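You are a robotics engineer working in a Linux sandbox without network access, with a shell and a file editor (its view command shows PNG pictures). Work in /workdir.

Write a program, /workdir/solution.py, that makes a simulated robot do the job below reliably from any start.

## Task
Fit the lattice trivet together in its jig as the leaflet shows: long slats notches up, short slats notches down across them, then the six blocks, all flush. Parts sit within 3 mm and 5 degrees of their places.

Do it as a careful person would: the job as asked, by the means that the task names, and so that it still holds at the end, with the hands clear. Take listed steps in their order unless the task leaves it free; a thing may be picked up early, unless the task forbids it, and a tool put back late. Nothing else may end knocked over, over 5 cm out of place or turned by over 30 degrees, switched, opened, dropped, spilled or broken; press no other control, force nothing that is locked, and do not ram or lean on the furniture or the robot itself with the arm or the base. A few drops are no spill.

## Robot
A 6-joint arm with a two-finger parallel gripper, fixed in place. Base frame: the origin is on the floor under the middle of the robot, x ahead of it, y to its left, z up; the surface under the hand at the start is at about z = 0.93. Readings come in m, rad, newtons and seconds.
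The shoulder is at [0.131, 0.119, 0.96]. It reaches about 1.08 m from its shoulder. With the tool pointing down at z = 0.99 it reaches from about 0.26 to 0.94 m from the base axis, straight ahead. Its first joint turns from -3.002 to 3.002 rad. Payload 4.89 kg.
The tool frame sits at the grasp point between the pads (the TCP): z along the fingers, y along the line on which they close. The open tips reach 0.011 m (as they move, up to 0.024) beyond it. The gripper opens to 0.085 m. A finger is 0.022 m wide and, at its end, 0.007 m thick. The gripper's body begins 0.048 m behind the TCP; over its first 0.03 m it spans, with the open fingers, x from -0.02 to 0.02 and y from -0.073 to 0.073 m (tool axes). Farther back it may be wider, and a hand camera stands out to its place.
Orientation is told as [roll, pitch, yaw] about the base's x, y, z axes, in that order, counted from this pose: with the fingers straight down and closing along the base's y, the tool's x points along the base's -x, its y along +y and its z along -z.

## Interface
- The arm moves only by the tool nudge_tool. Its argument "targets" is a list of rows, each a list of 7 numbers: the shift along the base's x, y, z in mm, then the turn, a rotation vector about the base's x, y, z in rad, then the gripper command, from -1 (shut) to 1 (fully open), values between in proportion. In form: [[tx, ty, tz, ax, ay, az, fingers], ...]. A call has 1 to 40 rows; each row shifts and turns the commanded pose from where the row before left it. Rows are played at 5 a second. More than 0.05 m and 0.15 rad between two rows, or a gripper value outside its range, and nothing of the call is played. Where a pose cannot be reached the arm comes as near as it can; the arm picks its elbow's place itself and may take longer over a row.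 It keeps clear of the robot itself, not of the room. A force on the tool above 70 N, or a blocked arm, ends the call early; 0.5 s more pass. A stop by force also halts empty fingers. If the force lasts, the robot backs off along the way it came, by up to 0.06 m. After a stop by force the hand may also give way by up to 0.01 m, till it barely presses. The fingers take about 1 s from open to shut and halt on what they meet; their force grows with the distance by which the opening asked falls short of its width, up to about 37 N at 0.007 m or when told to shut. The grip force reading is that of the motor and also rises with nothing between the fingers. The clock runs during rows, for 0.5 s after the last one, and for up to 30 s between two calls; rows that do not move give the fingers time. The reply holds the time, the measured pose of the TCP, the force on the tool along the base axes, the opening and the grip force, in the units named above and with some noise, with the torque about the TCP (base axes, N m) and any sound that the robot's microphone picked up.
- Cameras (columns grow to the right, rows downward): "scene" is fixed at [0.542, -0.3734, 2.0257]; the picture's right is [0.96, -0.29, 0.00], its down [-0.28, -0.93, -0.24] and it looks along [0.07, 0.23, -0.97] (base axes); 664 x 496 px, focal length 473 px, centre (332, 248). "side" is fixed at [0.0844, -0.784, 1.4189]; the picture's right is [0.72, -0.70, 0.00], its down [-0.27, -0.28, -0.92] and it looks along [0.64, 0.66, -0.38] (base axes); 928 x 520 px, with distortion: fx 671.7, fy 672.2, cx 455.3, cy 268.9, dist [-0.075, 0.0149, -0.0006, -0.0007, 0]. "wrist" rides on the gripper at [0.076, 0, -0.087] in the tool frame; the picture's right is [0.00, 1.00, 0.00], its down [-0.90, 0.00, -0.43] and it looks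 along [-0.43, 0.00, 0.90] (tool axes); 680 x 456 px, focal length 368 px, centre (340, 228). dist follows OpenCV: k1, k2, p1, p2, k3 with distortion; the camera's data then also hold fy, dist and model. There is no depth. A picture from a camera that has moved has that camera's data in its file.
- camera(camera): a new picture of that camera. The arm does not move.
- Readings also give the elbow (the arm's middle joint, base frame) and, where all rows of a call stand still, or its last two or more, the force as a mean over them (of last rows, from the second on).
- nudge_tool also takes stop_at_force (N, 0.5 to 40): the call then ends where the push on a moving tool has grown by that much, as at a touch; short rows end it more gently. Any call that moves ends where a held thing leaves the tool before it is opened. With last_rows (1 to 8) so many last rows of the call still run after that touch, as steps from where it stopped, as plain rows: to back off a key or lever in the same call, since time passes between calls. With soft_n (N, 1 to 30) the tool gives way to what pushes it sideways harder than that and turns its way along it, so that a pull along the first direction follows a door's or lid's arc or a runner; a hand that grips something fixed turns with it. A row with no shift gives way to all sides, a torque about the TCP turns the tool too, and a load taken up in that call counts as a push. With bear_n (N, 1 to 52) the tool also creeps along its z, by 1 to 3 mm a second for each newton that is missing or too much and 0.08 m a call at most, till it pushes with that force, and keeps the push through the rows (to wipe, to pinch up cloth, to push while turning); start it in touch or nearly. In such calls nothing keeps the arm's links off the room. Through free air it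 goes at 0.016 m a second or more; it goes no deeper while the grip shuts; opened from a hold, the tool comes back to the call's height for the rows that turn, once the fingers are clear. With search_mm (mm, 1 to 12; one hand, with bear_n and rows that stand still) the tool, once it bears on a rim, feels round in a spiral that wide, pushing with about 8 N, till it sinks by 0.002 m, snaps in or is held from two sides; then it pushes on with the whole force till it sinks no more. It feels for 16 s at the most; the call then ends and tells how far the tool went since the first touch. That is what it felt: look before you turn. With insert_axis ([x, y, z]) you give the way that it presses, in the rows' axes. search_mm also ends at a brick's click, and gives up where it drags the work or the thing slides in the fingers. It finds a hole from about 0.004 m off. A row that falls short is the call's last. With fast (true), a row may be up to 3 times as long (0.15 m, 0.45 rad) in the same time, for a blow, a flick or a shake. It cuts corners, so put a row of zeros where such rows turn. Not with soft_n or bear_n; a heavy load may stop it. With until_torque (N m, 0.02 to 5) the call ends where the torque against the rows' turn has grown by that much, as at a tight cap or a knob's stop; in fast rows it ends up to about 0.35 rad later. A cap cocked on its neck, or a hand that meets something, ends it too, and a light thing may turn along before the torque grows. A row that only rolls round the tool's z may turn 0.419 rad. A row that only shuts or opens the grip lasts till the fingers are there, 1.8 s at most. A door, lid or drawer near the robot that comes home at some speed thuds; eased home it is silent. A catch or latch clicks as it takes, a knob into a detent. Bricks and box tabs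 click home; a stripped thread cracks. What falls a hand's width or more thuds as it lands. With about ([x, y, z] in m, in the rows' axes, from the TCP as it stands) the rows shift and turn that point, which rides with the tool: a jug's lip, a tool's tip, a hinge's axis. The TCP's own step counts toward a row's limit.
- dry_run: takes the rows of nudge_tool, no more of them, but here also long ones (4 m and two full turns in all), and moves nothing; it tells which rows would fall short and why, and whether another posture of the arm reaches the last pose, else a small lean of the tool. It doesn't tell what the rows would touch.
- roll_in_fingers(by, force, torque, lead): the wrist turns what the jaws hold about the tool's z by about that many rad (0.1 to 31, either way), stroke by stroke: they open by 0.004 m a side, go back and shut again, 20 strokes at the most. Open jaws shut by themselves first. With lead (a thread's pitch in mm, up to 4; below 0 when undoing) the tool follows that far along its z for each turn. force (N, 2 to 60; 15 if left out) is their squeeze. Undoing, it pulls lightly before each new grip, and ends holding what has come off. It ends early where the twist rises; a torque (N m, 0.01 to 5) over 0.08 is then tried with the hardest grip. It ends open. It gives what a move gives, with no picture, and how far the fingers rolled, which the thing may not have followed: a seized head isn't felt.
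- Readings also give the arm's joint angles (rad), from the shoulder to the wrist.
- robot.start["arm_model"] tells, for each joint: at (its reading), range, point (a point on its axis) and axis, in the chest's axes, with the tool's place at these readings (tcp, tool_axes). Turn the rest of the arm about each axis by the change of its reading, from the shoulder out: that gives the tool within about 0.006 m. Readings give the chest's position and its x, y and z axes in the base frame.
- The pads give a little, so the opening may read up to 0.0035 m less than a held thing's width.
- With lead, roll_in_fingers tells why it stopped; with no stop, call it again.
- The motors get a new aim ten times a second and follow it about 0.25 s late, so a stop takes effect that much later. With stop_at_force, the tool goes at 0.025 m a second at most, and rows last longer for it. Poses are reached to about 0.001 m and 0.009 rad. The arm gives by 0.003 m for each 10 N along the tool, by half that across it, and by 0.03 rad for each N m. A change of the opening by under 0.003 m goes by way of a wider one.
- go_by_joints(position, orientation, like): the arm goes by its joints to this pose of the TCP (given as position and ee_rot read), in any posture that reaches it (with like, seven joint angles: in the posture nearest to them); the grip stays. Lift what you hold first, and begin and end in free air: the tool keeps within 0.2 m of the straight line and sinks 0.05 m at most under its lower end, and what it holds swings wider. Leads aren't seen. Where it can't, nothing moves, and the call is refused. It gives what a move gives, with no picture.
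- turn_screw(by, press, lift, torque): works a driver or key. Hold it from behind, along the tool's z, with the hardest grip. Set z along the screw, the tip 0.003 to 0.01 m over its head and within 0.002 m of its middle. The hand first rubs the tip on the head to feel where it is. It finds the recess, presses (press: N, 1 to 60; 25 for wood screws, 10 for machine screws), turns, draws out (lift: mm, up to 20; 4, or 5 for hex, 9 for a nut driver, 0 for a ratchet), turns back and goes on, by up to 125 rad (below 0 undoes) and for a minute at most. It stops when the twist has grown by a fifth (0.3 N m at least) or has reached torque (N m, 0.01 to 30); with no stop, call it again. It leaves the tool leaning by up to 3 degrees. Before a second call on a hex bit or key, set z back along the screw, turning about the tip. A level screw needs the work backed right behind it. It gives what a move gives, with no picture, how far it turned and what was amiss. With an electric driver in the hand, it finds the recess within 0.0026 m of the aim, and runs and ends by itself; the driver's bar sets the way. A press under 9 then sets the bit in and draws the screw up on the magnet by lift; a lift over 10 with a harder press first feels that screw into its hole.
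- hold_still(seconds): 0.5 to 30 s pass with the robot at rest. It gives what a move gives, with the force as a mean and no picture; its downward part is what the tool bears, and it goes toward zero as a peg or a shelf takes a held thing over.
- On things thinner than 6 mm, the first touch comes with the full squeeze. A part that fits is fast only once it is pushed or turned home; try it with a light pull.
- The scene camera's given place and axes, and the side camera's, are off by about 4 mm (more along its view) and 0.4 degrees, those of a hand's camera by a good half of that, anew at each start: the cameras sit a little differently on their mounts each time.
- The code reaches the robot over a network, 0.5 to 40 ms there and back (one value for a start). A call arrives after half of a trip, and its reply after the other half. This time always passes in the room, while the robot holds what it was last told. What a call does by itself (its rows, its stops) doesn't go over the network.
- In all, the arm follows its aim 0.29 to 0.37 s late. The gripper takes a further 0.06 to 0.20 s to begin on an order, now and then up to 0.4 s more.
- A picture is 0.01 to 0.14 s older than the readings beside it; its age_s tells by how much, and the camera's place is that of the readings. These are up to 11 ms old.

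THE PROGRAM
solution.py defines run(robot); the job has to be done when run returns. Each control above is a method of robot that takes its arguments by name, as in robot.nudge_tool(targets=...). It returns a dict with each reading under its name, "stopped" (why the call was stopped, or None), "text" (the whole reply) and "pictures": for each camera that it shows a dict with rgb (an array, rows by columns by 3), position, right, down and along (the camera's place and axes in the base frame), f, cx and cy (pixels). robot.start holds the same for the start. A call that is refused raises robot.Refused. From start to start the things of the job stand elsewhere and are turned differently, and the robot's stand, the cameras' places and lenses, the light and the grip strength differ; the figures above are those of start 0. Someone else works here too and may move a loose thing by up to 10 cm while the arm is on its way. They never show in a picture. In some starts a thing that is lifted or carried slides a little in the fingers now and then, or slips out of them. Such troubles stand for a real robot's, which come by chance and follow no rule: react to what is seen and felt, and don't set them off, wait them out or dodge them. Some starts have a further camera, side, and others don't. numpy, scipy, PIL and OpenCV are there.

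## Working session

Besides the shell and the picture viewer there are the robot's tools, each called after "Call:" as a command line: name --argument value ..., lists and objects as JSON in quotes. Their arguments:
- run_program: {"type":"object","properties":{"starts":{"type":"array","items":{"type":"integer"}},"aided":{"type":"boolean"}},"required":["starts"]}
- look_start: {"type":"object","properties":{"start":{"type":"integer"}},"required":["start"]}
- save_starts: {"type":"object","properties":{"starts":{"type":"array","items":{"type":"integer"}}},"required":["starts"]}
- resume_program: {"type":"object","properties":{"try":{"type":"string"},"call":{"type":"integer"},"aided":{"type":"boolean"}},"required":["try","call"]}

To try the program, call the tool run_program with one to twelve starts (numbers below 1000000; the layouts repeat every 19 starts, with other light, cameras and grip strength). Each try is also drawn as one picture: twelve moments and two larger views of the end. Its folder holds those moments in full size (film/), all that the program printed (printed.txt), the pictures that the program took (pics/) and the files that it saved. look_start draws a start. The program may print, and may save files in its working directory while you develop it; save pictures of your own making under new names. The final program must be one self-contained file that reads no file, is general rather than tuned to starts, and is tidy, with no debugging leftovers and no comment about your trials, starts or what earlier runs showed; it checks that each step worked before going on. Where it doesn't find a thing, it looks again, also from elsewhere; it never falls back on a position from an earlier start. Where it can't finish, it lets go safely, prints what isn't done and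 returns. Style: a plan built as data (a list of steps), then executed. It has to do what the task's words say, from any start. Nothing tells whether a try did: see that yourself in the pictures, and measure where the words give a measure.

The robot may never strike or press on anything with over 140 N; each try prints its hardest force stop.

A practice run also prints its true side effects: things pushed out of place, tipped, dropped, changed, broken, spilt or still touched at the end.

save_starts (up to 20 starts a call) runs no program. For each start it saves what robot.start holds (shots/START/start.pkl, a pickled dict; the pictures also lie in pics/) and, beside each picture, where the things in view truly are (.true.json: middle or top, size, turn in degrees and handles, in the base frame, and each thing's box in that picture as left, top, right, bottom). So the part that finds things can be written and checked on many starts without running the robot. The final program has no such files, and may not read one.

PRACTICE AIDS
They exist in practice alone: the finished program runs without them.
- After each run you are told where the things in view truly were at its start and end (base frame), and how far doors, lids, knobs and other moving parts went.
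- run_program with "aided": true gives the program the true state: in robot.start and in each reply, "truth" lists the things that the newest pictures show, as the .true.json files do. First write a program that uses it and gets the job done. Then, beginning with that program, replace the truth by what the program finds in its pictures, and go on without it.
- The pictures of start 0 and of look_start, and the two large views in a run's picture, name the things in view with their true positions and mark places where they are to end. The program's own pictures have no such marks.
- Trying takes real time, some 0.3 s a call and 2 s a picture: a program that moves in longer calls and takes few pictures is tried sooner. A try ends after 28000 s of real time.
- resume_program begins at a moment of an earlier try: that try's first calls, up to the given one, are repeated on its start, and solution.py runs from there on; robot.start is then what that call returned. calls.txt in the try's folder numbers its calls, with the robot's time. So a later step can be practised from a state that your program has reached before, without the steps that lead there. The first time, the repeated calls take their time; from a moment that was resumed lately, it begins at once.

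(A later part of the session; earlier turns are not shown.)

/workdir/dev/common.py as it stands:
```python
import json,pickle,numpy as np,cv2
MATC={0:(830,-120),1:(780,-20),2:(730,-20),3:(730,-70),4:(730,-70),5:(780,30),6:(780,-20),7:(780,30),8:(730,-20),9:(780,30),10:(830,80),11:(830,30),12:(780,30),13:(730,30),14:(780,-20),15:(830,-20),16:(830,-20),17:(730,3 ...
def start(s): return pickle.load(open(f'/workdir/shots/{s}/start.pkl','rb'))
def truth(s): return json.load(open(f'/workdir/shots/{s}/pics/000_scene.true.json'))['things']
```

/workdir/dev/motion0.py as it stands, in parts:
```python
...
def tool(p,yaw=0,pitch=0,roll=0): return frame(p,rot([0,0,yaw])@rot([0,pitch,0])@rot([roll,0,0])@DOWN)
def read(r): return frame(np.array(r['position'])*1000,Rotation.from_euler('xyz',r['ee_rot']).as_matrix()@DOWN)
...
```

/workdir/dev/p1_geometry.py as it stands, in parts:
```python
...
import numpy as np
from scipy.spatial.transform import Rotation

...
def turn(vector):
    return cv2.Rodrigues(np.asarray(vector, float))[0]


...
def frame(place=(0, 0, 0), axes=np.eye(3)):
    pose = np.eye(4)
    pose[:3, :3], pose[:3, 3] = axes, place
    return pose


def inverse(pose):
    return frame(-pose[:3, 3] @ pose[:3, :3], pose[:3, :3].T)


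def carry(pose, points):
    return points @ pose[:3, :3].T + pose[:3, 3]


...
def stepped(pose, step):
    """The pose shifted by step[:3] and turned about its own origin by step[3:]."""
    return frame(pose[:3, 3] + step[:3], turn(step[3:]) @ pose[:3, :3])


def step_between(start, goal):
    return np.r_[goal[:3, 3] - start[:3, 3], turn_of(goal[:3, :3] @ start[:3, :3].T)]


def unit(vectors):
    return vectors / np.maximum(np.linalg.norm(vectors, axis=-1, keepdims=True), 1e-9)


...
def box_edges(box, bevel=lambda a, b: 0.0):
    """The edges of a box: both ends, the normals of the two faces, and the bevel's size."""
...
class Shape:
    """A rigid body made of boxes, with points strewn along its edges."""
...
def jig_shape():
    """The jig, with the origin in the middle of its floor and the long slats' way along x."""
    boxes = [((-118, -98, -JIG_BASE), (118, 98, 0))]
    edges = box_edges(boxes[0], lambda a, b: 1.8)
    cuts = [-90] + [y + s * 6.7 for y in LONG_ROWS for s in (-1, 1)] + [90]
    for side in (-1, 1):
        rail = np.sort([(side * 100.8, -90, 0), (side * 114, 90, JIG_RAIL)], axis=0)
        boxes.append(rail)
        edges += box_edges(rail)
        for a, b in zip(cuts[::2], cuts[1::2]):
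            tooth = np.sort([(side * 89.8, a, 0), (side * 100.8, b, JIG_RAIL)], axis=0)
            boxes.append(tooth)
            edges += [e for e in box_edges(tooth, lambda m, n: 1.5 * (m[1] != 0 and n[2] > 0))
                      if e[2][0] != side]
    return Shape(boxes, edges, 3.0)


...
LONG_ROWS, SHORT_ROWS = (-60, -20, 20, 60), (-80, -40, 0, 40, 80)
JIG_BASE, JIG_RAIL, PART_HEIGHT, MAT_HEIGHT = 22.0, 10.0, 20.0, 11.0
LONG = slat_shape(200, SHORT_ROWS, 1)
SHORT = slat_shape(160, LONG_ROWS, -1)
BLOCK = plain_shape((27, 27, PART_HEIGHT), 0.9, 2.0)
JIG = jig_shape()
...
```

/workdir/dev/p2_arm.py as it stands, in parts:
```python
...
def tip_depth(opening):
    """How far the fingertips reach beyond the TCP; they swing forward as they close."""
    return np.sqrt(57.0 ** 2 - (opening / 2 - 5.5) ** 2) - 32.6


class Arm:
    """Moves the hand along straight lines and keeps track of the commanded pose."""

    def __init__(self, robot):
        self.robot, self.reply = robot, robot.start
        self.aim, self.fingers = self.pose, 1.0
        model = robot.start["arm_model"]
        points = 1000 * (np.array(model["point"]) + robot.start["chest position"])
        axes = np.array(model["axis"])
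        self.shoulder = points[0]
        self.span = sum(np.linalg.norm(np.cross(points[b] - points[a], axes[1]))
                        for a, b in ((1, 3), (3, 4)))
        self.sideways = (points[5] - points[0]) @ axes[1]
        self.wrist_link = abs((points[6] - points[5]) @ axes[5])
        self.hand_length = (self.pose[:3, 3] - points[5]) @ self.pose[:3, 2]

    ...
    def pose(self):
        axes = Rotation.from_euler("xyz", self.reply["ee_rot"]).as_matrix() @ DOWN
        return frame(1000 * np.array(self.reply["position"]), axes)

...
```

View /workdir/view/a.png

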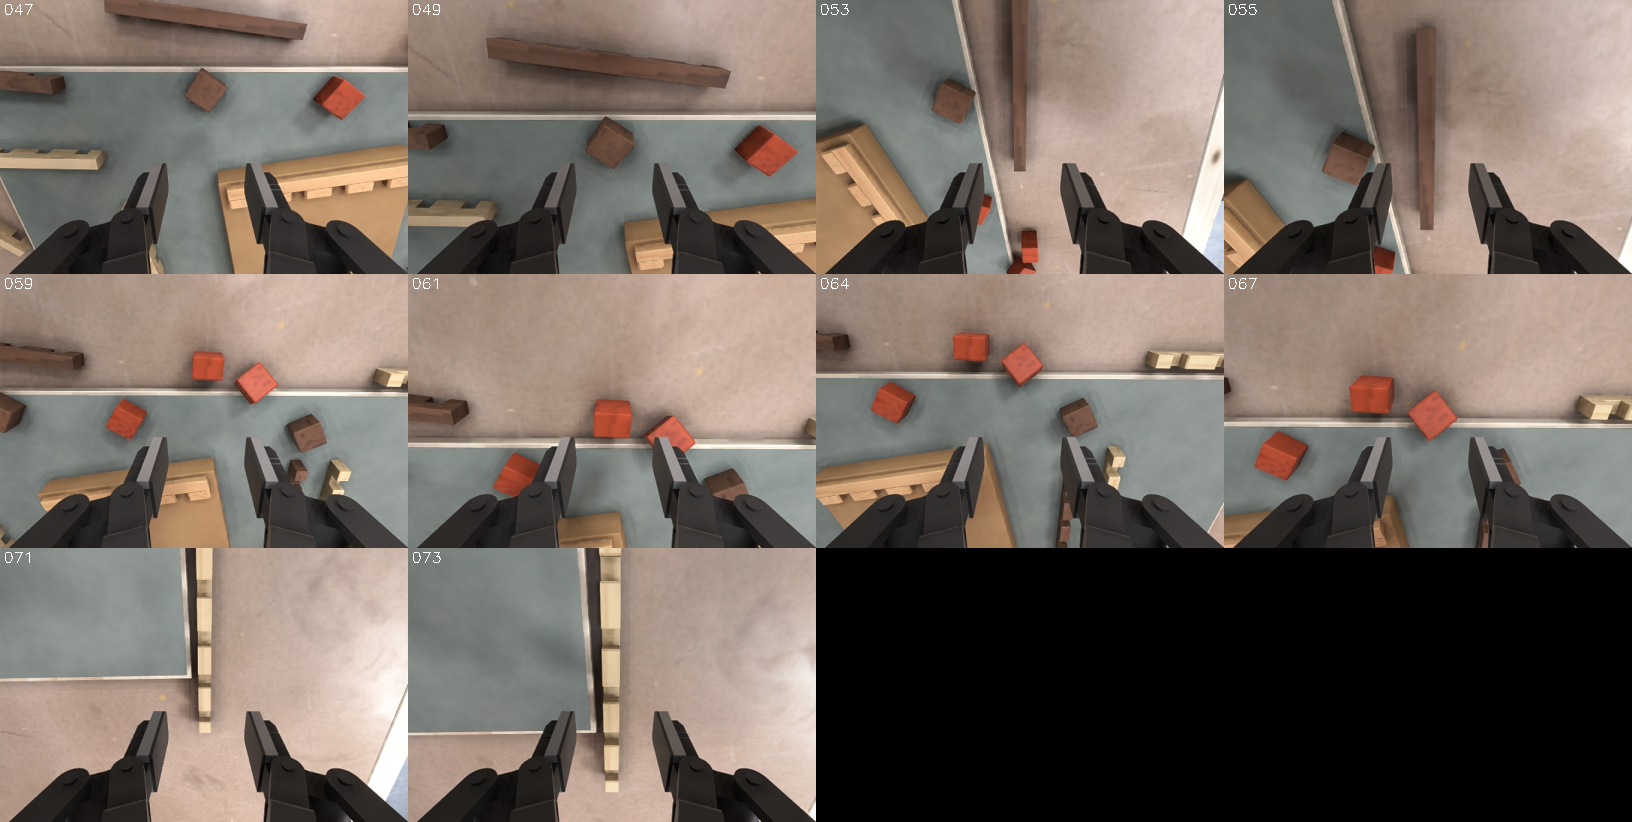

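```bash
cd /workdir && cat > dev/p3_fit.py <<'EOF'


# ---------------------------------------------------------------- fitting shapes to pictures

class Body:
    """A shape of one wood at a pose."""

    def __init__(self, shape, wood, pose):
        self.shape, self.wood, self.pose = shape, wood, pose

    def at(self, pose):
        return Body(self.shape, self.wood, pose)

    @property
    def place(self):
        return self.pose[:3, 3]

    @property
    def corners(self):
        return carry(self.pose, self.shape.corners)


class Lens:
    """The wrist camera: where it sits on the tool, and how it projects."""

    def __init__(self, picture, tool):
        axes = np.array([picture["right"], picture["down"], picture["along"]]).T
        camera = frame(1000 * np.array(picture["position"]), Rotation.from_matrix(axes).as_matrix())
        self.mount = self.given = inverse(tool) @ camera
        self.focal, self.centre = picture["f"], np.array([picture["cx"], picture["cy"]]) - 0.5


def sample(image, pixels):
    pixels = pixels.astype(np.float32)
    return cv2.remap(image, pixels[..., 0], pixels[..., 1], cv2.INTER_LINEAR,
                     borderMode=cv2.BORDER_REPLICATE)


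class View:
    """A wrist picture with the tool's pose at that moment."""

    def __init__(self, lens, rgb, tool, opening):
        self.lens, self.tool = lens, tool
        self.image = cv2.GaussianBlur(rgb.astype(np.float32), (0, 0), 0.7)
        self.free = np.zeros(rgb.shape[:2], np.uint8)
        self.free[3:-3, 3:-3] = 1
        for box in finger_boxes(opening):
            corners = np.array(list(product(*(box + [[-0.7], [0.7]]).T)))
            outline = cv2.convexHull(self.project(carry(tool, corners)).astype(np.int32))
            cv2.fillConvexPoly(self.free, outline, 0)

    @property
    def camera(self):
        return self.tool @ self.lens.mount

    def project(self, points):
        local = carry(inverse(self.camera), points)
        return local[..., :2] / np.maximum(local[..., 2:], 5.0) * self.lens.focal + self.lens.centre

    def shows(self, pixels):
        column, row = np.clip(pixels + 0.5, 0, np.array(self.free.shape[::-1]) - 1).astype(int).T
        return self.free[row, column].T > 0


def hidden(points, eye, bodies):
    """Which of the points are covered by one of the bodies, seen from the eye."""
    covered = np.zeros(len(points), bool)
    for body in bodies:
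        back = inverse(body.pose)
        start = carry(back, points)[:, None]
        ray = carry(back, eye) - start + 1e-9
        index = np.arange(len(points))
        for boxes in (body.shape.hull[None], body.shape.boxes):
            a = (boxes[:, 0] + 0.05 - start[index]) / ray[index]
            b = (boxes[:, 1] - 0.05 - start[index]) / ray[index]
            enter, leave = np.minimum(a, b).max(2), np.maximum(a, b).min(2)
            index = index[((leave > enter) & (leave > 0)).any(1)]
        covered[index] = True
    return covered


Edges = namedtuple("Edges", "points pixels normals outline")


def visible_edges(body, view, others=()):
    """The edge points that the view shows: in the body's frame, in the picture, and their normals."""
    shape, eye = body.shape, view.camera[:3, 3]
    toward = carry(inverse(body.pose), eye) - shape.points
    first, second, bevel = ((toward * normal).sum(1, keepdims=True) > 0
                            for normal in (shape.first, shape.second, shape.first + shape.second))
    points = shape.points - shape.bevels * np.where(first == bevel, shape.first, shape.second)
    outline = (first != second)[:, 0]
    pixels = view.project(carry(body.pose, points))
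    keep = np.flatnonzero((outline | (first & (shape.bevels == 0))[:, 0]) & view.shows(pixels))
    keep = keep[~hidden(carry(body.pose, shape.points[keep]), eye, [body, *others])]
    along, outward = (view.project(carry(body.pose, points[keep] + way[keep])) - pixels[keep]
                      for way in (shape.ways, shape.first + shape.second))
    normals = unit(along[:, ::-1] * [1, -1])
    normals *= np.where((normals * outward).sum(1, keepdims=True) < 0, -1, 1)
    return Edges(points[keep], pixels[keep], normals, outline[keep])


def profiles(image, edges, offsets):
    """The picture across each edge point, averaged a little along the edge."""
    line = edges.pixels[:, None] + offsets[:, None] * edges.normals[:, None]
    along = (edges.normals[:, ::-1] * [1, -1])[:, None]
    return sum(sample(image, line + k * along) for k in (-1.5, 0, 1.5)) / 3


def edge_offsets(view, edges, reach, wood=None):
    """How far out (px) the picture's edge lies at each point, and how clear it is (0 to 1).

    With a wood it looks for the end of that wood's colour, else for any step in colour.
    """
    offsets = np.arange(-reach - 1.5, reach + 1.6, 0.5)
    if wood:
        values = profiles(view.woods[wood], edges, offsets)
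        slope = (values[:, :-2] - values[:, 2:]) * edges.outline[:, None] / 0.12
    else:
        values = profiles(view.image, edges, offsets)
        slope = np.linalg.norm(values[:, 2:] - values[:, :-2], axis=2)
        slope /= 3.0 + 0.03 * values.mean((1, 2))[:, None]
    before, peak, after, offsets = slope[:, :-2], slope[:, 1:-1], slope[:, 2:], offsets[2:-2]
    height = np.where((peak >= before) & (peak > after), peak, 0)
    best = (np.minimum(height, 1 + 0.3 * height) * np.exp(-0.7 * (offsets / reach) ** 2)).argmax(1)
    before, peak, after, height = (a[np.arange(len(best)), best] for a in (before, peak, after, height))
    found = offsets[best] + 0.25 * (before - after) / np.minimum(before - 2 * peak + after, -1e-6)
    return np.where(height > 0, found, 0), np.clip(2 * height - 1, 0, 1)


def edge_terms(body, view, others, reach, wood=None):
    """Offsets and weights of the edge points, and how they change with the body and the mount."""
    edges = visible_edges(body, view, others)
    if not len(edges.points):
        return np.zeros(0), np.zeros(0), np.zeros((0, 6)), np.zeros((0, 6))
    offsets, weights = edge_offsets(view, edges, reach, wood)
    camera, points = view.camera, carry(body.pose, edges.points)
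    local = carry(inverse(camera), points)
    slope = np.c_[edges.normals, -(edges.normals * local[:, :2]).sum(1) / local[:, 2]]
    slope = slope * view.lens.focal / local[:, 2:] @ camera[:3, :3].T
    by_mount = [-v @ view.tool[:3, :3] for v in (slope, np.cross(points - camera[:3, 3], slope))]
    return offsets, weights, np.c_[slope, np.cross(points - body.place, slope)], np.hstack(by_mount)


def robust_step(slopes, offsets, weights, scale, prior, drift):
    """The step that best explains the offsets, outliers aside, under a Gaussian prior."""
    step = np.zeros(len(prior))
    for widening in (4, 2, 1, 1, 1):
        weight = weights / (1 + ((offsets - slopes @ step) / (widening * scale)) ** 2) ** 2
        weighted = slopes.T * weight / (2 * scale + 0.5) ** 2
        step = np.linalg.solve(weighted @ slopes + prior, weighted @ offsets - prior @ drift)
    return step


def leeway(shift, spin, axes=np.eye(3)):
    """A prior on a pose, from its spreads (mm, rad) along and about the given axes."""
    both = np.kron(np.eye(2), axes)
    return both @ np.diag(np.r_[np.ones(3) * shift, np.ones(3) * spin] ** -2.0) @ both.T


def fit(body, views, prior, others=(), rough=(), fine=(3, 2, 1.5, 1.5)):
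    """The body moved so that its edges lie on those in the views; rough rounds go by colour."""
    start = body.pose
    for reach, wood in [(r, body.wood) for r in rough] + [(r, None) for r in fine]:
        terms = [edge_terms(body, view, others, reach, wood)[:3] for view in views]
        offsets, weights, slopes = map(np.concatenate, zip(*terms))
        step = robust_step(slopes, offsets, weights, reach / 3, prior, step_between(start, body.pose))
        body = body.at(stepped(body.pose, step))
    return body


def calibrate(lens, bodies, views, reaches):
    """Fits the camera's mount together with the bodies, each of which is seen from many sides."""
    size = 6 * len(bodies) + 6
    spread = [leeway(4.0, 0.01)] + [leeway(10.0, 0.1)] * len(bodies)
    prior = block_diag(*spread)
    for reach in reaches:
        rows = []
        for (k, body), view in product(enumerate(bodies, 1), views):
            others = [other for other in bodies if other is not body]
            offsets, weights, by_body, by_mount = edge_terms(body, view, others, reach)
            slopes = np.zeros((len(offsets), size))
            slopes[:, :6], slopes[:, 6 * k:6 * k + 6] = by_mount, by_body
            rows.append((slopes, offsets, weights))
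        drift = np.r_[step_between(lens.given, lens.mount), np.zeros(size - 6)]
        steps = robust_step(*map(np.concatenate, zip(*rows)), reach / 3, prior, drift).reshape(-1, 6)
        lens.mount = stepped(lens.mount, steps[0])
        for body, step in zip(bodies, steps[1:]):
            body.pose = stepped(body.pose, step)
EOF
sed -i 's/^from scipy.spatial.transform import Rotation/from scipy.linalg import block_diag\nfrom scipy.spatial.transform import Rotation/' dev/p1_geometry.py
python3 - <<'EOF'
import re
s=open('/workdir/dev/p2_arm.py').read()
s=s.replace('''class Arm:''','''def finger_boxes(opening):
    """Boxes round both pads, their backs and their links, in the tool's frame."""
    y, z = opening / 2, tip_depth(opening)
    boxes = np.array([((-11, y, z - 38), (11, y + 7, z)),
                      ((-8, y + 7, z - 45), (8, y + 14, z - 16)),
                      ((-14, y + 3, z - 58), (14, y + 23, z - 36)),
                      ((-20, 0.4 * y, z - 75), (20, y + 20, z - 42))])
    return np.concatenate([boxes, np.sort(boxes * [1, -1, 1], axis=1)])


class Arm:''')
open('/workdir/dev/p2_arm.py','w').write(s)
EOF
cat > dev/lib.py <<'EOF'
import glob,json,sys,time
exec(''.join(open(f).read() for f in sorted(glob.glob('/workdir/dev/p*.py'))))
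sys.path.insert(0,'/workdir/dev')
from common import MATC,truth
np.set_printoptions(precision=2,suppress=True,linewidth=170)
def load(run):
    d=f'/workdir/runs/{run}'; log=json.load(open(d+'/log.json')); fs=sorted(glob.glob(d+'/pics/*_wrist.png'))[1:]
    lens=Lens(json.load(open(fs[0][:-4]+'.json')),np.array(log[0]['pose'])); V=[]
    for e,f in zip(log,fs):
        v=View(lens,cv2.imread(f)[...,::-1],np.array(e['pose']),e['opening']); v.tag=e['tag']; v.file=f; V.append(v)
    return lens,V
def body_of(t):
    n=t['name']; shape=JIG if 'jig' in n else LONG if 'long' in n else SHORT if 'short' in n else BLOCK
    wood=[w for w in ('jig','walnut','maple','padauk') if w in n][0]
    p=np.array(t['centre'])*1000.
    if shape is JIG: p[2]+=JIG_BASE-16
    return Body(shape,wood,frame(p,turn(np.radians(t['yaw'])*Z)))
def draw(v,bodies,scale=2,others=(),mask=True):
    im=cv2.resize(v.image[...,::-1],None,fx=scale,fy=scale,interpolation=cv2.INTER_CUBIC).clip(0,255).astype(np.uint8)
    if mask:
        cs,_=cv2.findContours(cv2.resize(v.free,None,fx=scale,fy=scale,interpolation=0),cv2.RETR_LIST,1); cv2.drawContours(im,cs,-1,(255,255,0),1)
    for b in bodies:
        e=visible_edges(b,v,[o for o in list(bodies)+list(others) if o is not b])
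        for u,o in zip(e.pixels,e.outline): cv2.circle(im,tuple(np.round((u*scale+(scale-1)/2)*16).astype(int)),int(7*scale),(0,255,0) if o else (255,80,0),-1,cv2.LINE_AA,4)
    return im
EOF
cat > dev/t_cal.py <<'EOF'
exec(open('/workdir/dev/lib.py').read())
for s in (0,1,2,3,8,11,14,18):
    lens,V=load(f'007_start{s}'); T=[t for t in truth(s) if t['tilt']==0]; B=[body_of(t) for t in T]; B0=[b.pose.copy() for b in B]
    t0=time.time(); U=V[:18]
    calibrate(lens,B[:1],V[12:18],[10,8,6,4,3,2,2,1.5,1.5]); m1=step_between(lens.given,lens.mount); j1=step_between(B0[0],B[0].pose); M1=lens.mount
    calibrate(lens,B,V,[4,3,3,2,2,1.5,1.5]); m2=step_between(M1,lens.mount)
    k=np.array([1,1,1,57.3,57.3,57.3])
    D=np.array([step_between(a,b.pose)*k for a,b in zip(B0,B)])
    print(s,'mount',m1*k,'d',m2*k,'jig',j1*k,D[0],round(time.time()-t0,1))
    for sh in (LONG,SHORT,BLOCK):
        I=[b.shape is sh for b in B]; print('     ',np.median(D[I],0),D[I].std(0))
    if s==0: cv2.imwrite('view/a.png',np.vstack([np.hstack([draw(V[i],B,1) for i in r]) for r in ((12,13),(19,27))]))
EOF
python3 dev/t_cal.py
```

```text
0 mount [-0.18 -1.95  1.83  0.11 -0.02 -0.07] d [ 0.03  0.4   0.06  0.04 -0.02  0.14] jig [-0.15 -0.02 -0.95 -0.03  0.1   0.26] [-0.13  0.05 -0.9  -0.01  0.1   0.12] 4.0
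      [-0.01  0.16 -0.52  0.54  0.06  0.05] [0.12 0.23 0.11 0.35 0.1  0.18]
      [-0.1  -0.11 -0.37 -0.   -0.56 -0.13] [0.06 0.14 0.17 0.9  0.57 0.16]
      [-0.09 -0.04 -0.39 -0.09 -0.51 -0.32] [0.14 0.12 0.22 0.52 0.66 0.2 ]
1 mount [-3.29 -1.04  1.08 -0.03  0.2   0.18] d [-0.03  0.05  0.47  0.04 -0.02 -0.05] jig [ 0.04 -0.24 -0.77 -0.02  0.12 -0.22] [ 0.02 -0.17 -1.04 -0.05  0.05 -0.19] 3.6
      [ 0.19 -0.16 -0.64  0.21 -0.02 -0.  ] [0.03 0.04 0.07 0.38 0.16 0.06]
      [-0.01 -0.42 -0.67 -0.62  0.03 -0.06] [0.03 0.2  0.08 0.5  0.44 0.24]
      [ 0.01 -0.37 -0.53  0.32 -0.24  0.79] [0.13 0.16 0.35 0.6  0.77 0.6 ]
2 mount [ 1.94 -2.78 -0.82 -0.14  0.09 -0.06] d [-0.46  0.15 -0.4  -0.    0.11  0.17] jig [ 0.11  0.26 -0.6  -0.06  0.06  0.21] [ 0.08  0.08 -0.47 -0.01  0.07  0.06] 4.1
      [0.02 0.02 0.11 0.54 0.06 0.05] [0.09 0.04 0.11 0.13 0.07 0.15]
      [ 0.07 -0.09  0.11 -0.74  0.05  0.07] [0.04 0.12 0.11 0.4  0.17 0.28]
      [-0.   -0.07  0.03 -0.73 -0.02 -0.03] [0.09 0.14 0.08 1.19 1.85 0.21]
3 mount [ 3.7   0.17 -6.17  0.15 -0.17  0.34] d [-0.45 -0.17 -0.33  0.02  0.06 -0.3 ] jig [-0.18 -0.33 -0.82  0.04  0.1  -0.43] [-0.11 -0.19 -0.54  0.11  0.1  -0.09] 4.0
      [ 0.09 -0.15 -0.21  0.71  0.03 -0.06] [0.04 0.09 0.1  0.34 0.17 0.16]
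      [-0.17 -0.55 -0.16 -1.43 -0.1   0.02] [0.08 0.11 0.07 0.42 0.16 0.27]
      [-0.01 -0.12 -0.09 -0.8  -0.4  -0.21] [0.16 0.24 0.21 1.91 1.49 0.45]
8 mount [-1.87  0.85 -5.15 -0.07 -0.17  0.19] d [-0.54 -0.41  0.17 -0.01  0.09 -0.07] jig [ 0.64  0.17  0.09  0.03 -0.59  0.12] [ 0.08 -0.12 -0.25 -0.05 -0.18  0.01] 3.3
      [ 0.04 -0.22 -0.05  0.49 -0.01  0.04] [0.1  0.08 0.08 0.31 0.11 0.15]
      [-0.01 -0.18  0.12 -0.77  0.07 -0.1 ] [0.05 0.09 0.07 0.48 0.09 0.19]
      [ 0.06 -0.27 -0.22 -0.61 -1.01 -0.26] [0.07 0.18 0.16 2.63 2.48 0.31]
11 mount [ 1.17 -0.17 -1.69 -0.24 -0.37  0.21] d [-1.83 -0.37 -0.58  0.06  0.4  -0.33] jig [ 0.33  0.1  -0.46  0.2  -0.55 -0.59] [ 0.37 -0.01 -0.6   0.01 -0.41 -0.32] 3.4
      [ 0.14 -0.06 -0.35  0.15  0.08  0.01] [0.05 0.05 0.11 0.22 0.07 0.11]
      [-0.01 -0.04 -0.32 -0.07  0.06 -0.03] [0.05 0.06 0.13 0.26 0.17 0.15]
      [-0.04 -0.05 -0.07 -0.51 -0.96 -0.08] [0.2  0.08 0.25 1.03 0.42 0.28]
14 mount [ 0.7   1.07 -0.88 -0.22 -0.19  0.43] d [-0.56 -0.91 -0.49 -0.04  0.06 -0.61] jig [ 0.5  -0.24 -0.75  0.11 -0.54 -0.46] [-0.03 -0.29 -0.38 -0.05 -0.05  0.02] 3.7
      [ 0.11 -0.38 -0.07  0.43 -0.08 -0.01] [0.03 0.04 0.08 0.27 0.09 0.04]
      [-0.23 -0.31  0.18  0.05 -0.06 -0.01] [0.08 0.09 0.11 0.4  0.69 0.14]
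      [-0.2  -0.3  -0.11 -0.46 -1.21  0.09] [0.06 0.11 0.16 1.61 0.99 0.27]
18 mount [ 0.39  0.83  1.13 -0.15 -0.02 -0.09] d [-0.41  0.11  0.26  0.01  0.13  0.07] jig [ 0.6   0.09  0.21 -0.02 -0.35  0.17] [ 0.46  0.1  -0.39 -0.07 -0.33  0.06] 3.6
      [ 0.2   0.12  0.02  0.4  -0.04 -0.  ] [0.02 0.03 0.04 0.09 0.03 0.01]
      [ 0.    0.    0.12 -0.25 -0.02 -0.3 ] [0.06 0.07 0.08 0.3  0.08 0.27]
      [-0.05  0.07 -0.15 -0.05 -0.58 -0.02] [0.13 0.09 0.2  0.99 0.68 0.27]
```

View /workdir/view/a.png

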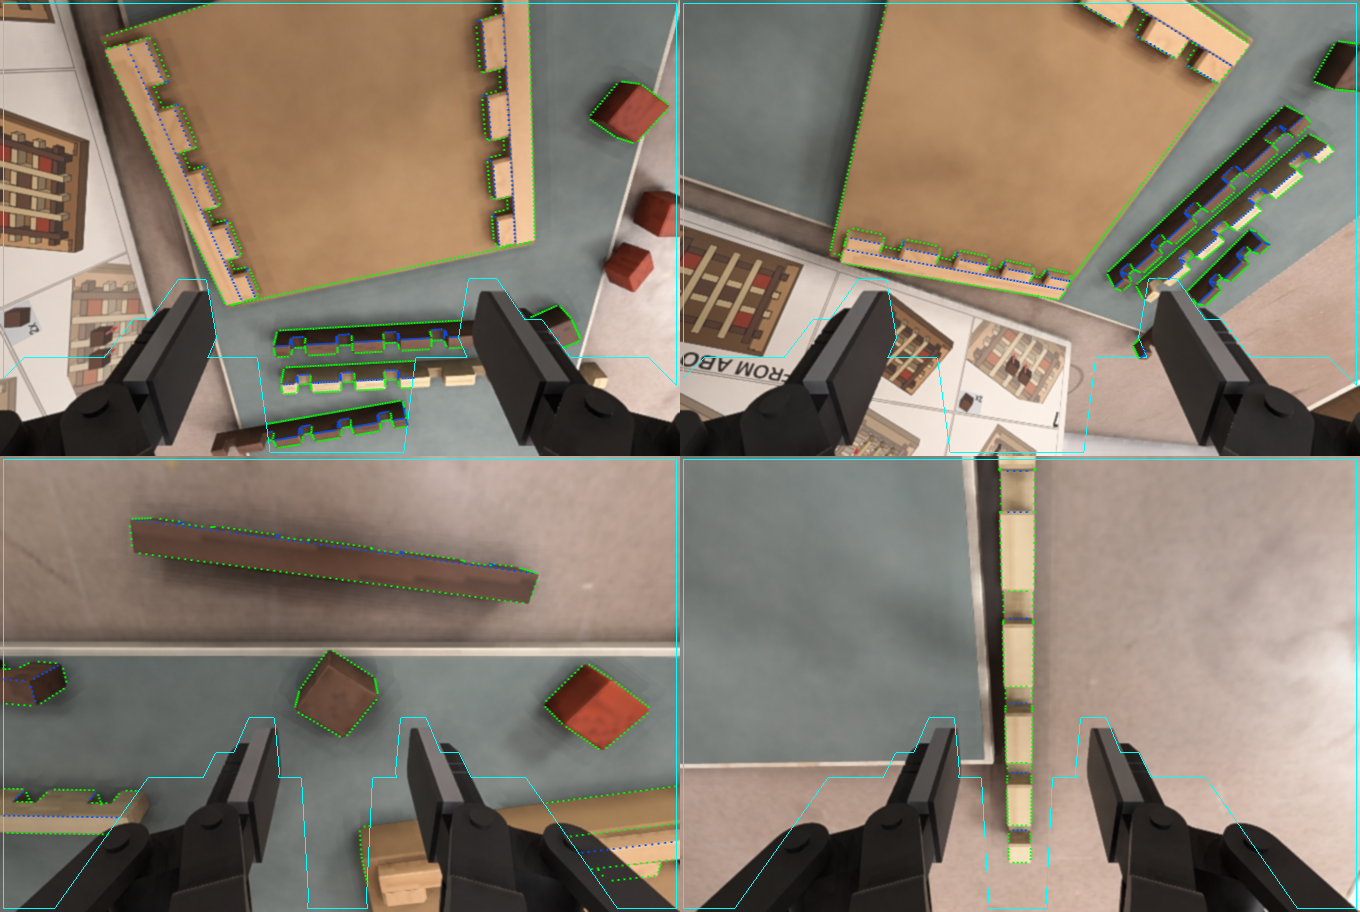

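```bash
cd /workdir && cat > dev/t_dim.py <<'EOF'
exec(open('/workdir/dev/lib.py').read())
import pickle
def jig_of(g):
    boxes=[((-g['bx'],-g['by'],-g['base']),(g['bx'],g['by'],0))]
    edges=box_edges(boxes[0],lambda a,b:g['bb'])
    cuts=[-g['ty']]+[y+s*g['slot'] for y in LONG_ROWS for s in(-1,1)]+[g['ty']]
    for side in(-1,1):
        rail=np.sort([(side*g['rin'],-g['ry'],0),(side*g['rout'],g['ry'],g['rail'])],axis=0); boxes.append(rail); edges+=box_edges(rail)
        for a,b in zip(cuts[::2],cuts[1::2]):
            tooth=np.sort([(side*g['tin'],a,0),(side*g['rin'],b,g['tooth'])],axis=0); boxes.append(tooth)
            edges+=[e for e in box_edges(tooth,lambda m,n:g['tc']*(m[1]!=0 and n[2]>0)) if e[2][0]!=side]
    return boxes,edges
G=dict(bx=118,by=98,base=22,bb=1.8,ty=90,slot=6.7,rin=100.8,rout=114,ry=90,rail=10,tin=89.8,tooth=10,tc=1.5,z=963)
try: D=pickle.load(open('/tmp/cal.pkl','rb'))
except Exception:
    D={}
    for s in (0,1,2,3,8,11,14,18):
        lens,V=load(f'007_start{s}'); B=[body_of(t) for t in truth(s) if t['tilt']==0]
        calibrate(lens,B[:1],V[12:18],[10,8,6,4,3,2]); calibrate(lens,B[1:],V,[4,3,3,2,2,1.5,1.5,1.5])
        D[s]=(lens.mount,[b.pose for b in B]); print(s,np.mean([b.place[2]-body_of(t).place[2] for b,t in zip(B[1:],[t for t in truth(s) if t['tilt']==0][1:])]))
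    pickle.dump(D,open('/tmp/cal.pkl','wb'))
s=int(sys.argv[1]); lens,V=load(f'007_start{s}'); lens.mount=D[s][0]; j=body_of(truth(s)[0])
ims=[]
for i in (12,13,17,16):
    im=draw(V[i],[j],3,mask=False); c=(V[i].project(carry(j.pose,np.array([[100,50,0.],[-100,50,0],[100,-50,0],[-100,-50,0]])))*3).astype(int)
    c=c[np.argmin(np.linalg.norm(c-[1020,450],axis=1))]; x,y=np.clip(c-[400,300],0,[2040-800,1368-600]); ims.append(im[y:y+600,x:x+800])
cv2.imwrite('view/a.png',np.vstack([np.hstack(ims[:2]),np.hstack(ims[2:])]))
EOF
python3 dev/t_dim.py 8
```

```text
0 -0.4895802496840553
1 -0.7195790124634603
2 0.04098557805005092
3 -0.10147355106964337
8 0.007991336305246932
11 -0.31781476749384296
14 0.00833392691573446
18 -0.12379526296644865
```

View /workdir/view/a.png

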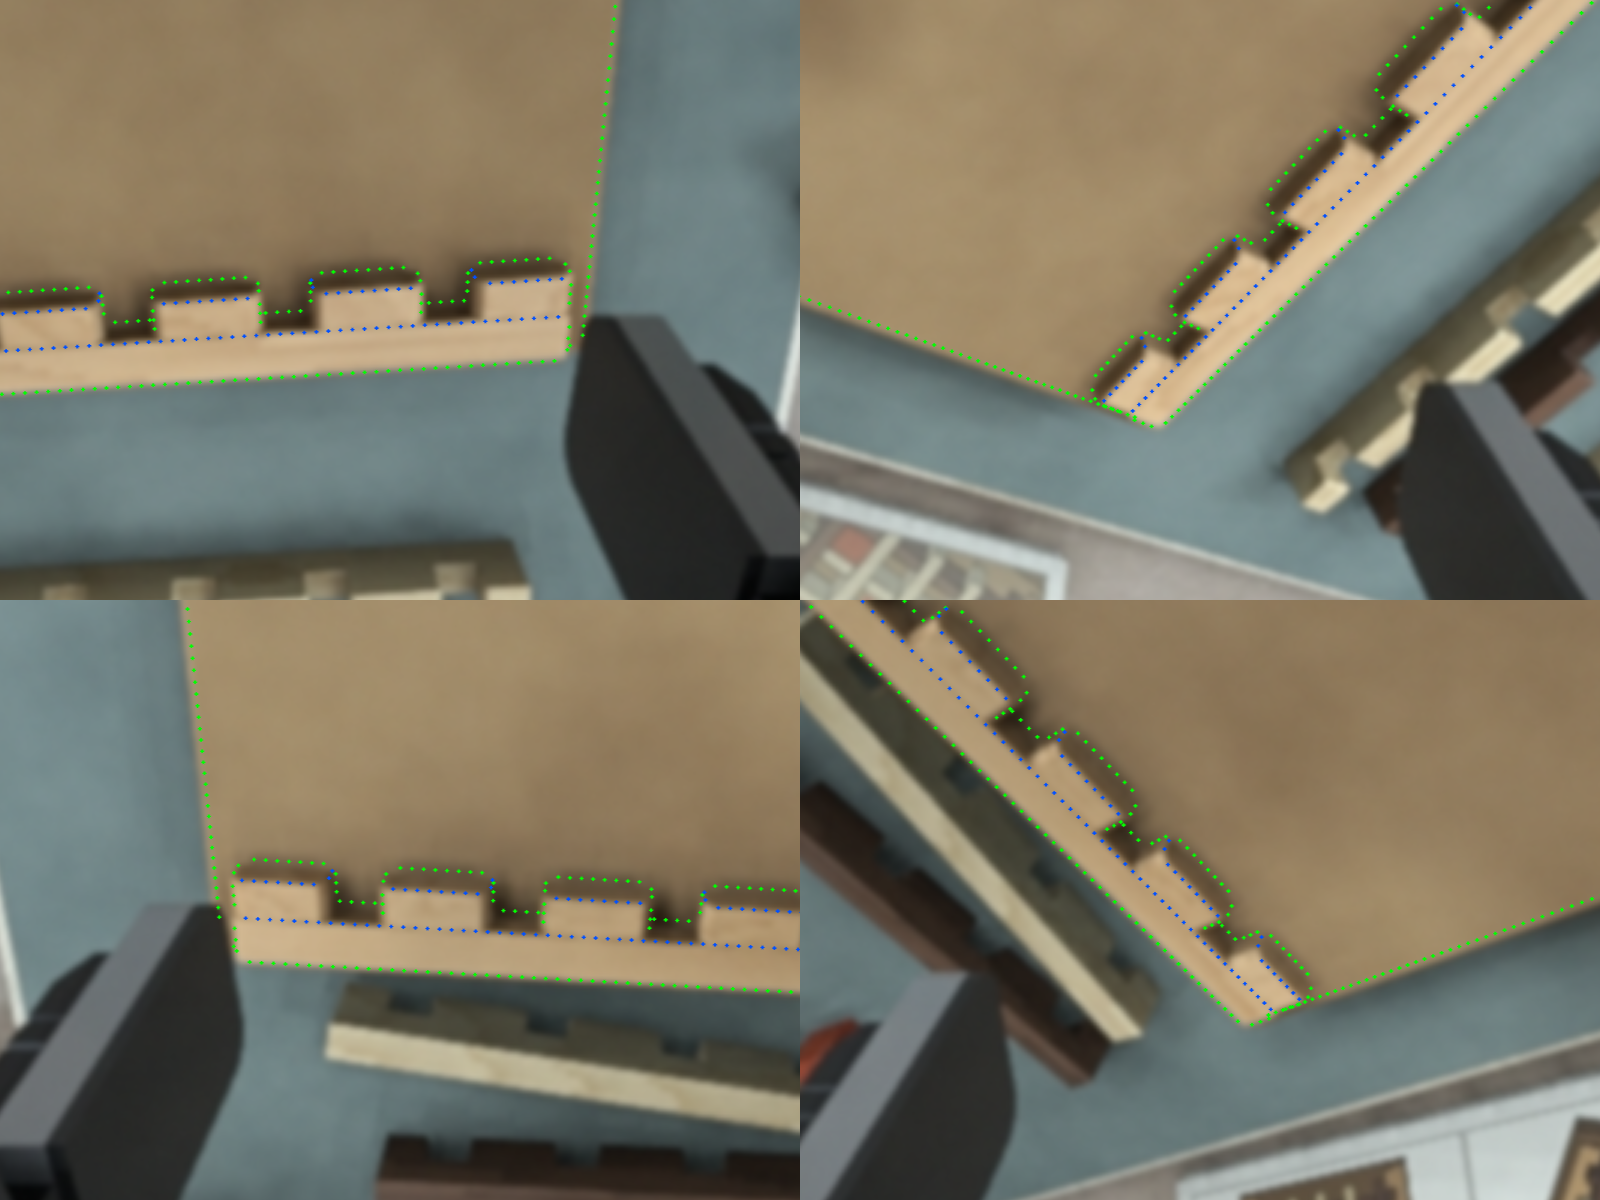

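```bash
cd /workdir && cat > dev/t_dim2.py <<'EOF'
src=open('/workdir/dev/t_dim.py').read().split("s=int(sys.argv[1])")[0]; exec(src)
S=(2,3,8,14,18,11); data={}
for s in S:
    lens,V=load(f'007_start{s}'); lens.mount=D[s][0]; T=[t for t in truth(s) if t['tilt']==0]; B=[body_of(t).at(p) for t,p in zip(T,D[s][1])]
    B[0]=body_of(T[0]); data[s]=[V,B]
keys=[k for k in G if k!='z']; g=dict(G); g.update(base=24,rail=8.01,tooth=8.01); 
for s in S: data[s][1][0].pose[2,3]=965
from scipy.spatial import cKDTree
for reach in (3,2,2,1.5,1.5,1.5):
    sh=Shape(*jig_of(g),3.0); dP=[]
    for k in keys:
        h=dict(g); h[k]+=1e-5; s2=Shape(*jig_of(h),3.0); dP.append(((s2.points-sh.points)*1e5,(s2.bevels-sh.bevels)*1e5))
    rows=[]
    for si,s in enumerate(S):
        V,B=data[s]; B[0].shape=sh; j=B[0]
        for v in V:
            e=visible_edges(j,v,B[1:])
            if not len(e.points): continue
            off,w,Jb,_=edge_terms(j,v,B[1:],reach)
            toward=carry(inverse(j.pose),v.camera[:3,3])-sh.points
            f,bv=((toward*n).sum(1,keepdims=True)>0 for n in (sh.first,sh.first+sh.second)); way=np.where(f==bv,sh.first,sh.second)
            idx=cKDTree(sh.points-sh.bevels*way).query(e.points)[1]
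            J=np.zeros((len(off),len(keys)+6*len(S)))
            for n,(a,b) in enumerate(dP): J[:,n]=(((a-b*way)[idx]@j.pose[:3,:3].T)*Jb[:,:3]).sum(1)
            J[:,len(keys)+6*si:len(keys)+6*si+6]=Jb; rows.append((J,off,w))
    pr=block_diag(np.eye(len(keys)),*[leeway([5,5,5],[1e-4,1e-4,.1])]*len(S))
    J,off,w=map(np.concatenate,zip(*rows)); st=robust_step(J,off,w,reach/3,pr,np.zeros(len(pr)))
    for k,d in zip(keys,st): g[k]+=d
    for si,s in enumerate(S): j=data[s][1][0]; j.pose=stepped(j.pose,st[len(keys)+6*si:][:6])
    print({k:round(float(g[k]),2) for k in keys},np.median(abs(off[w>.5])),[round(data[s][1][0].place[2],2) for s in S])
EOF
python3 dev/t_dim2.py
```

```text
{'bx': 117.81, 'by': 97.7, 'base': 24.46, 'bb': 0.95, 'ty': 89.65, 'slot': 6.83, 'rin': 100.94, 'rout': 113.88, 'ry': 89.81, 'rail': 7.3, 'tin': 89.6, 'tooth': 7.33, 'tc': 1.21} 0.5010687100584619 [np.float64(965.48), np.float64(965.28), np.float64(965.61), np.float64(965.44), np.float64(965.3), np.float64(965.12)]
{'bx': 117.83, 'by': 97.67, 'base': 24.42, 'bb': 0.86, 'ty': 89.68, 'slot': 6.77, 'rin': 101.01, 'rout': 113.89, 'ry': 89.83, 'rail': 7.25, 'tin': 89.59, 'tooth': 7.32, 'tc': 1.25} 0.31853944063186646 [np.float64(965.47), np.float64(965.31), np.float64(965.65), np.float64(965.46), np.float64(965.3), np.float64(965.11)]
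{'bx': 117.83, 'by': 97.67, 'base': 24.41, 'bb': 0.86, 'ty': 89.68, 'slot': 6.76, 'rin': 101.03, 'rout': 113.89, 'ry': 89.83, 'rail': 7.26, 'tin': 89.59, 'tooth': 7.32, 'tc': 1.26} 0.31477199494838715 [np.float64(965.47), np.float64(965.31), np.float64(965.64), np.float64(965.46), np.float64(965.29), np.float64(965.11)]
{'bx': 117.84, 'by': 97.68, 'base': 24.4, 'bb': 0.87, 'ty': 89.7, 'slot': 6.71, 'rin': 101.05, 'rout': 113.89, 'ry': 89.83, 'rail': 7.27, 'tin': 89.59, 'tooth': 7.32, 'tc': 1.3} 0.30566227436065674 [np.float64(965.46), np.float64(965.31), np.float64(965.65), np.float64(965.47), np.float64(965.3), np.float64(965.11)]
{'bx': 117.84, 'by': 97.68, 'base': 24.4, 'bb': 0.88, 'ty': 89.7, 'slot': 6.69, 'rin': 101.07, 'rout': 113.89, 'ry': 89.83, 'rail': 7.27, 'tin': 89.59, 'tooth': 7.32, 'tc': 1.31} 0.30508166551589966 [np.float64(965.45), np.float64(965.31), np.float64(965.65), np.float64(965.47), np.float64(965.3), np.float64(965.11)]
{'bx': 117.84, 'by': 97.68, 'base': 24.4, 'bb': 0.88, 'ty': 89.71, 'slot': 6.68, 'rin': 101.07, 'rout': 113.89, 'ry': 89.83, 'rail': 7.28, 'tin': 89.59, 'tooth': 7.32, 'tc': 1.32} 0.304699569940567 [np.float64(965.45), np.float64(965.31), np.float64(965.65), np.float64(965.46), np.float64(965.3), np.float64(965.11)]
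```

```bash
cd /workdir && python3 - <<'EOF'
s=open('dev/p1_geometry.py').read()
s=s.replace("lambda a, b: 1.8)","lambda a, b: 1.2)").replace("side * 100.8","side * 101").replace("side * 89.8","side * 89.7").replace("1.5 * (m[1]","1.3 * (m[1]").replace("= 22.0, 10.0, 20.0, 11.0","= 24.4, 7.4, 20.0, 11.0")
open('dev/p1_geometry.py','w').write(s)
s=open('dev/p2_arm.py').read()
a=s.index("    boxes = np.array([((-11"); b=s.index("    return np.concatenate([boxes")
s=s[:a]+'''    boxes = np.array([((-11, y, z - 38), (11, y + 7, z)),
                      ((-7, y + 7, z - 45), (7, y + 13, z - 16)),
                      ((-14, y + 6, z - 52), (14, y + 18, z - 38)),
                      ((-20, 0.5 * y, z - 75), (20, y + 8, z - 50)),
                      ((-8, y, z - 75), (8, 0.5 * y + 42, z - 48))])
'''+s[b:]
open('dev/p2_arm.py','w').write(s)
EOF
cat > dev/t_fing.py <<'EOF'
exec(open('/workdir/dev/lib.py').read())
import pickle
D=pickle.load(open('/tmp/cal.pkl','rb')); ims=[]
for s,i in ((8,3),(8,-1),(2,-1),(14,-3)):
    lens,V=load(f'007_start{s}'); lens.mount=D[s][0]; v=V[i]; print(v.tag,[e['opening'] for e in json.load(open(f'runs/007_start{s}/log.json'))][i])
    op=json.load(open(f'runs/007_start{s}/log.json'))[i]['opening']
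    im=(255*(cv2.resize(v.image[...,::-1],None,fx=2.4,fy=2.4,interpolation=cv2.INTER_CUBIC).clip(0,255)/255)**0.55).astype(np.uint8)
    for box in finger_boxes(op)[:5]:
        for a,b,*_ in box_edges(box):
            p=(v.project(carry(v.tool,np.array([a,b])))*2.4+.7).astype(int); cv2.line(im,tuple(p[0]),tuple(p[1]),(0,255,0),1)
    ims.append(im[620:])
cv2.imwrite('view/a.png',np.vstack(ims[:3]))
EOF
python3 dev/t_fing.py
```

```text
survey 85.3
near [0.717, 0.327, 0.951] 45.1
near [0.627, 0.334, 0.951] 45.1
near [0.8, -0.225, 0.951] 45.5
```

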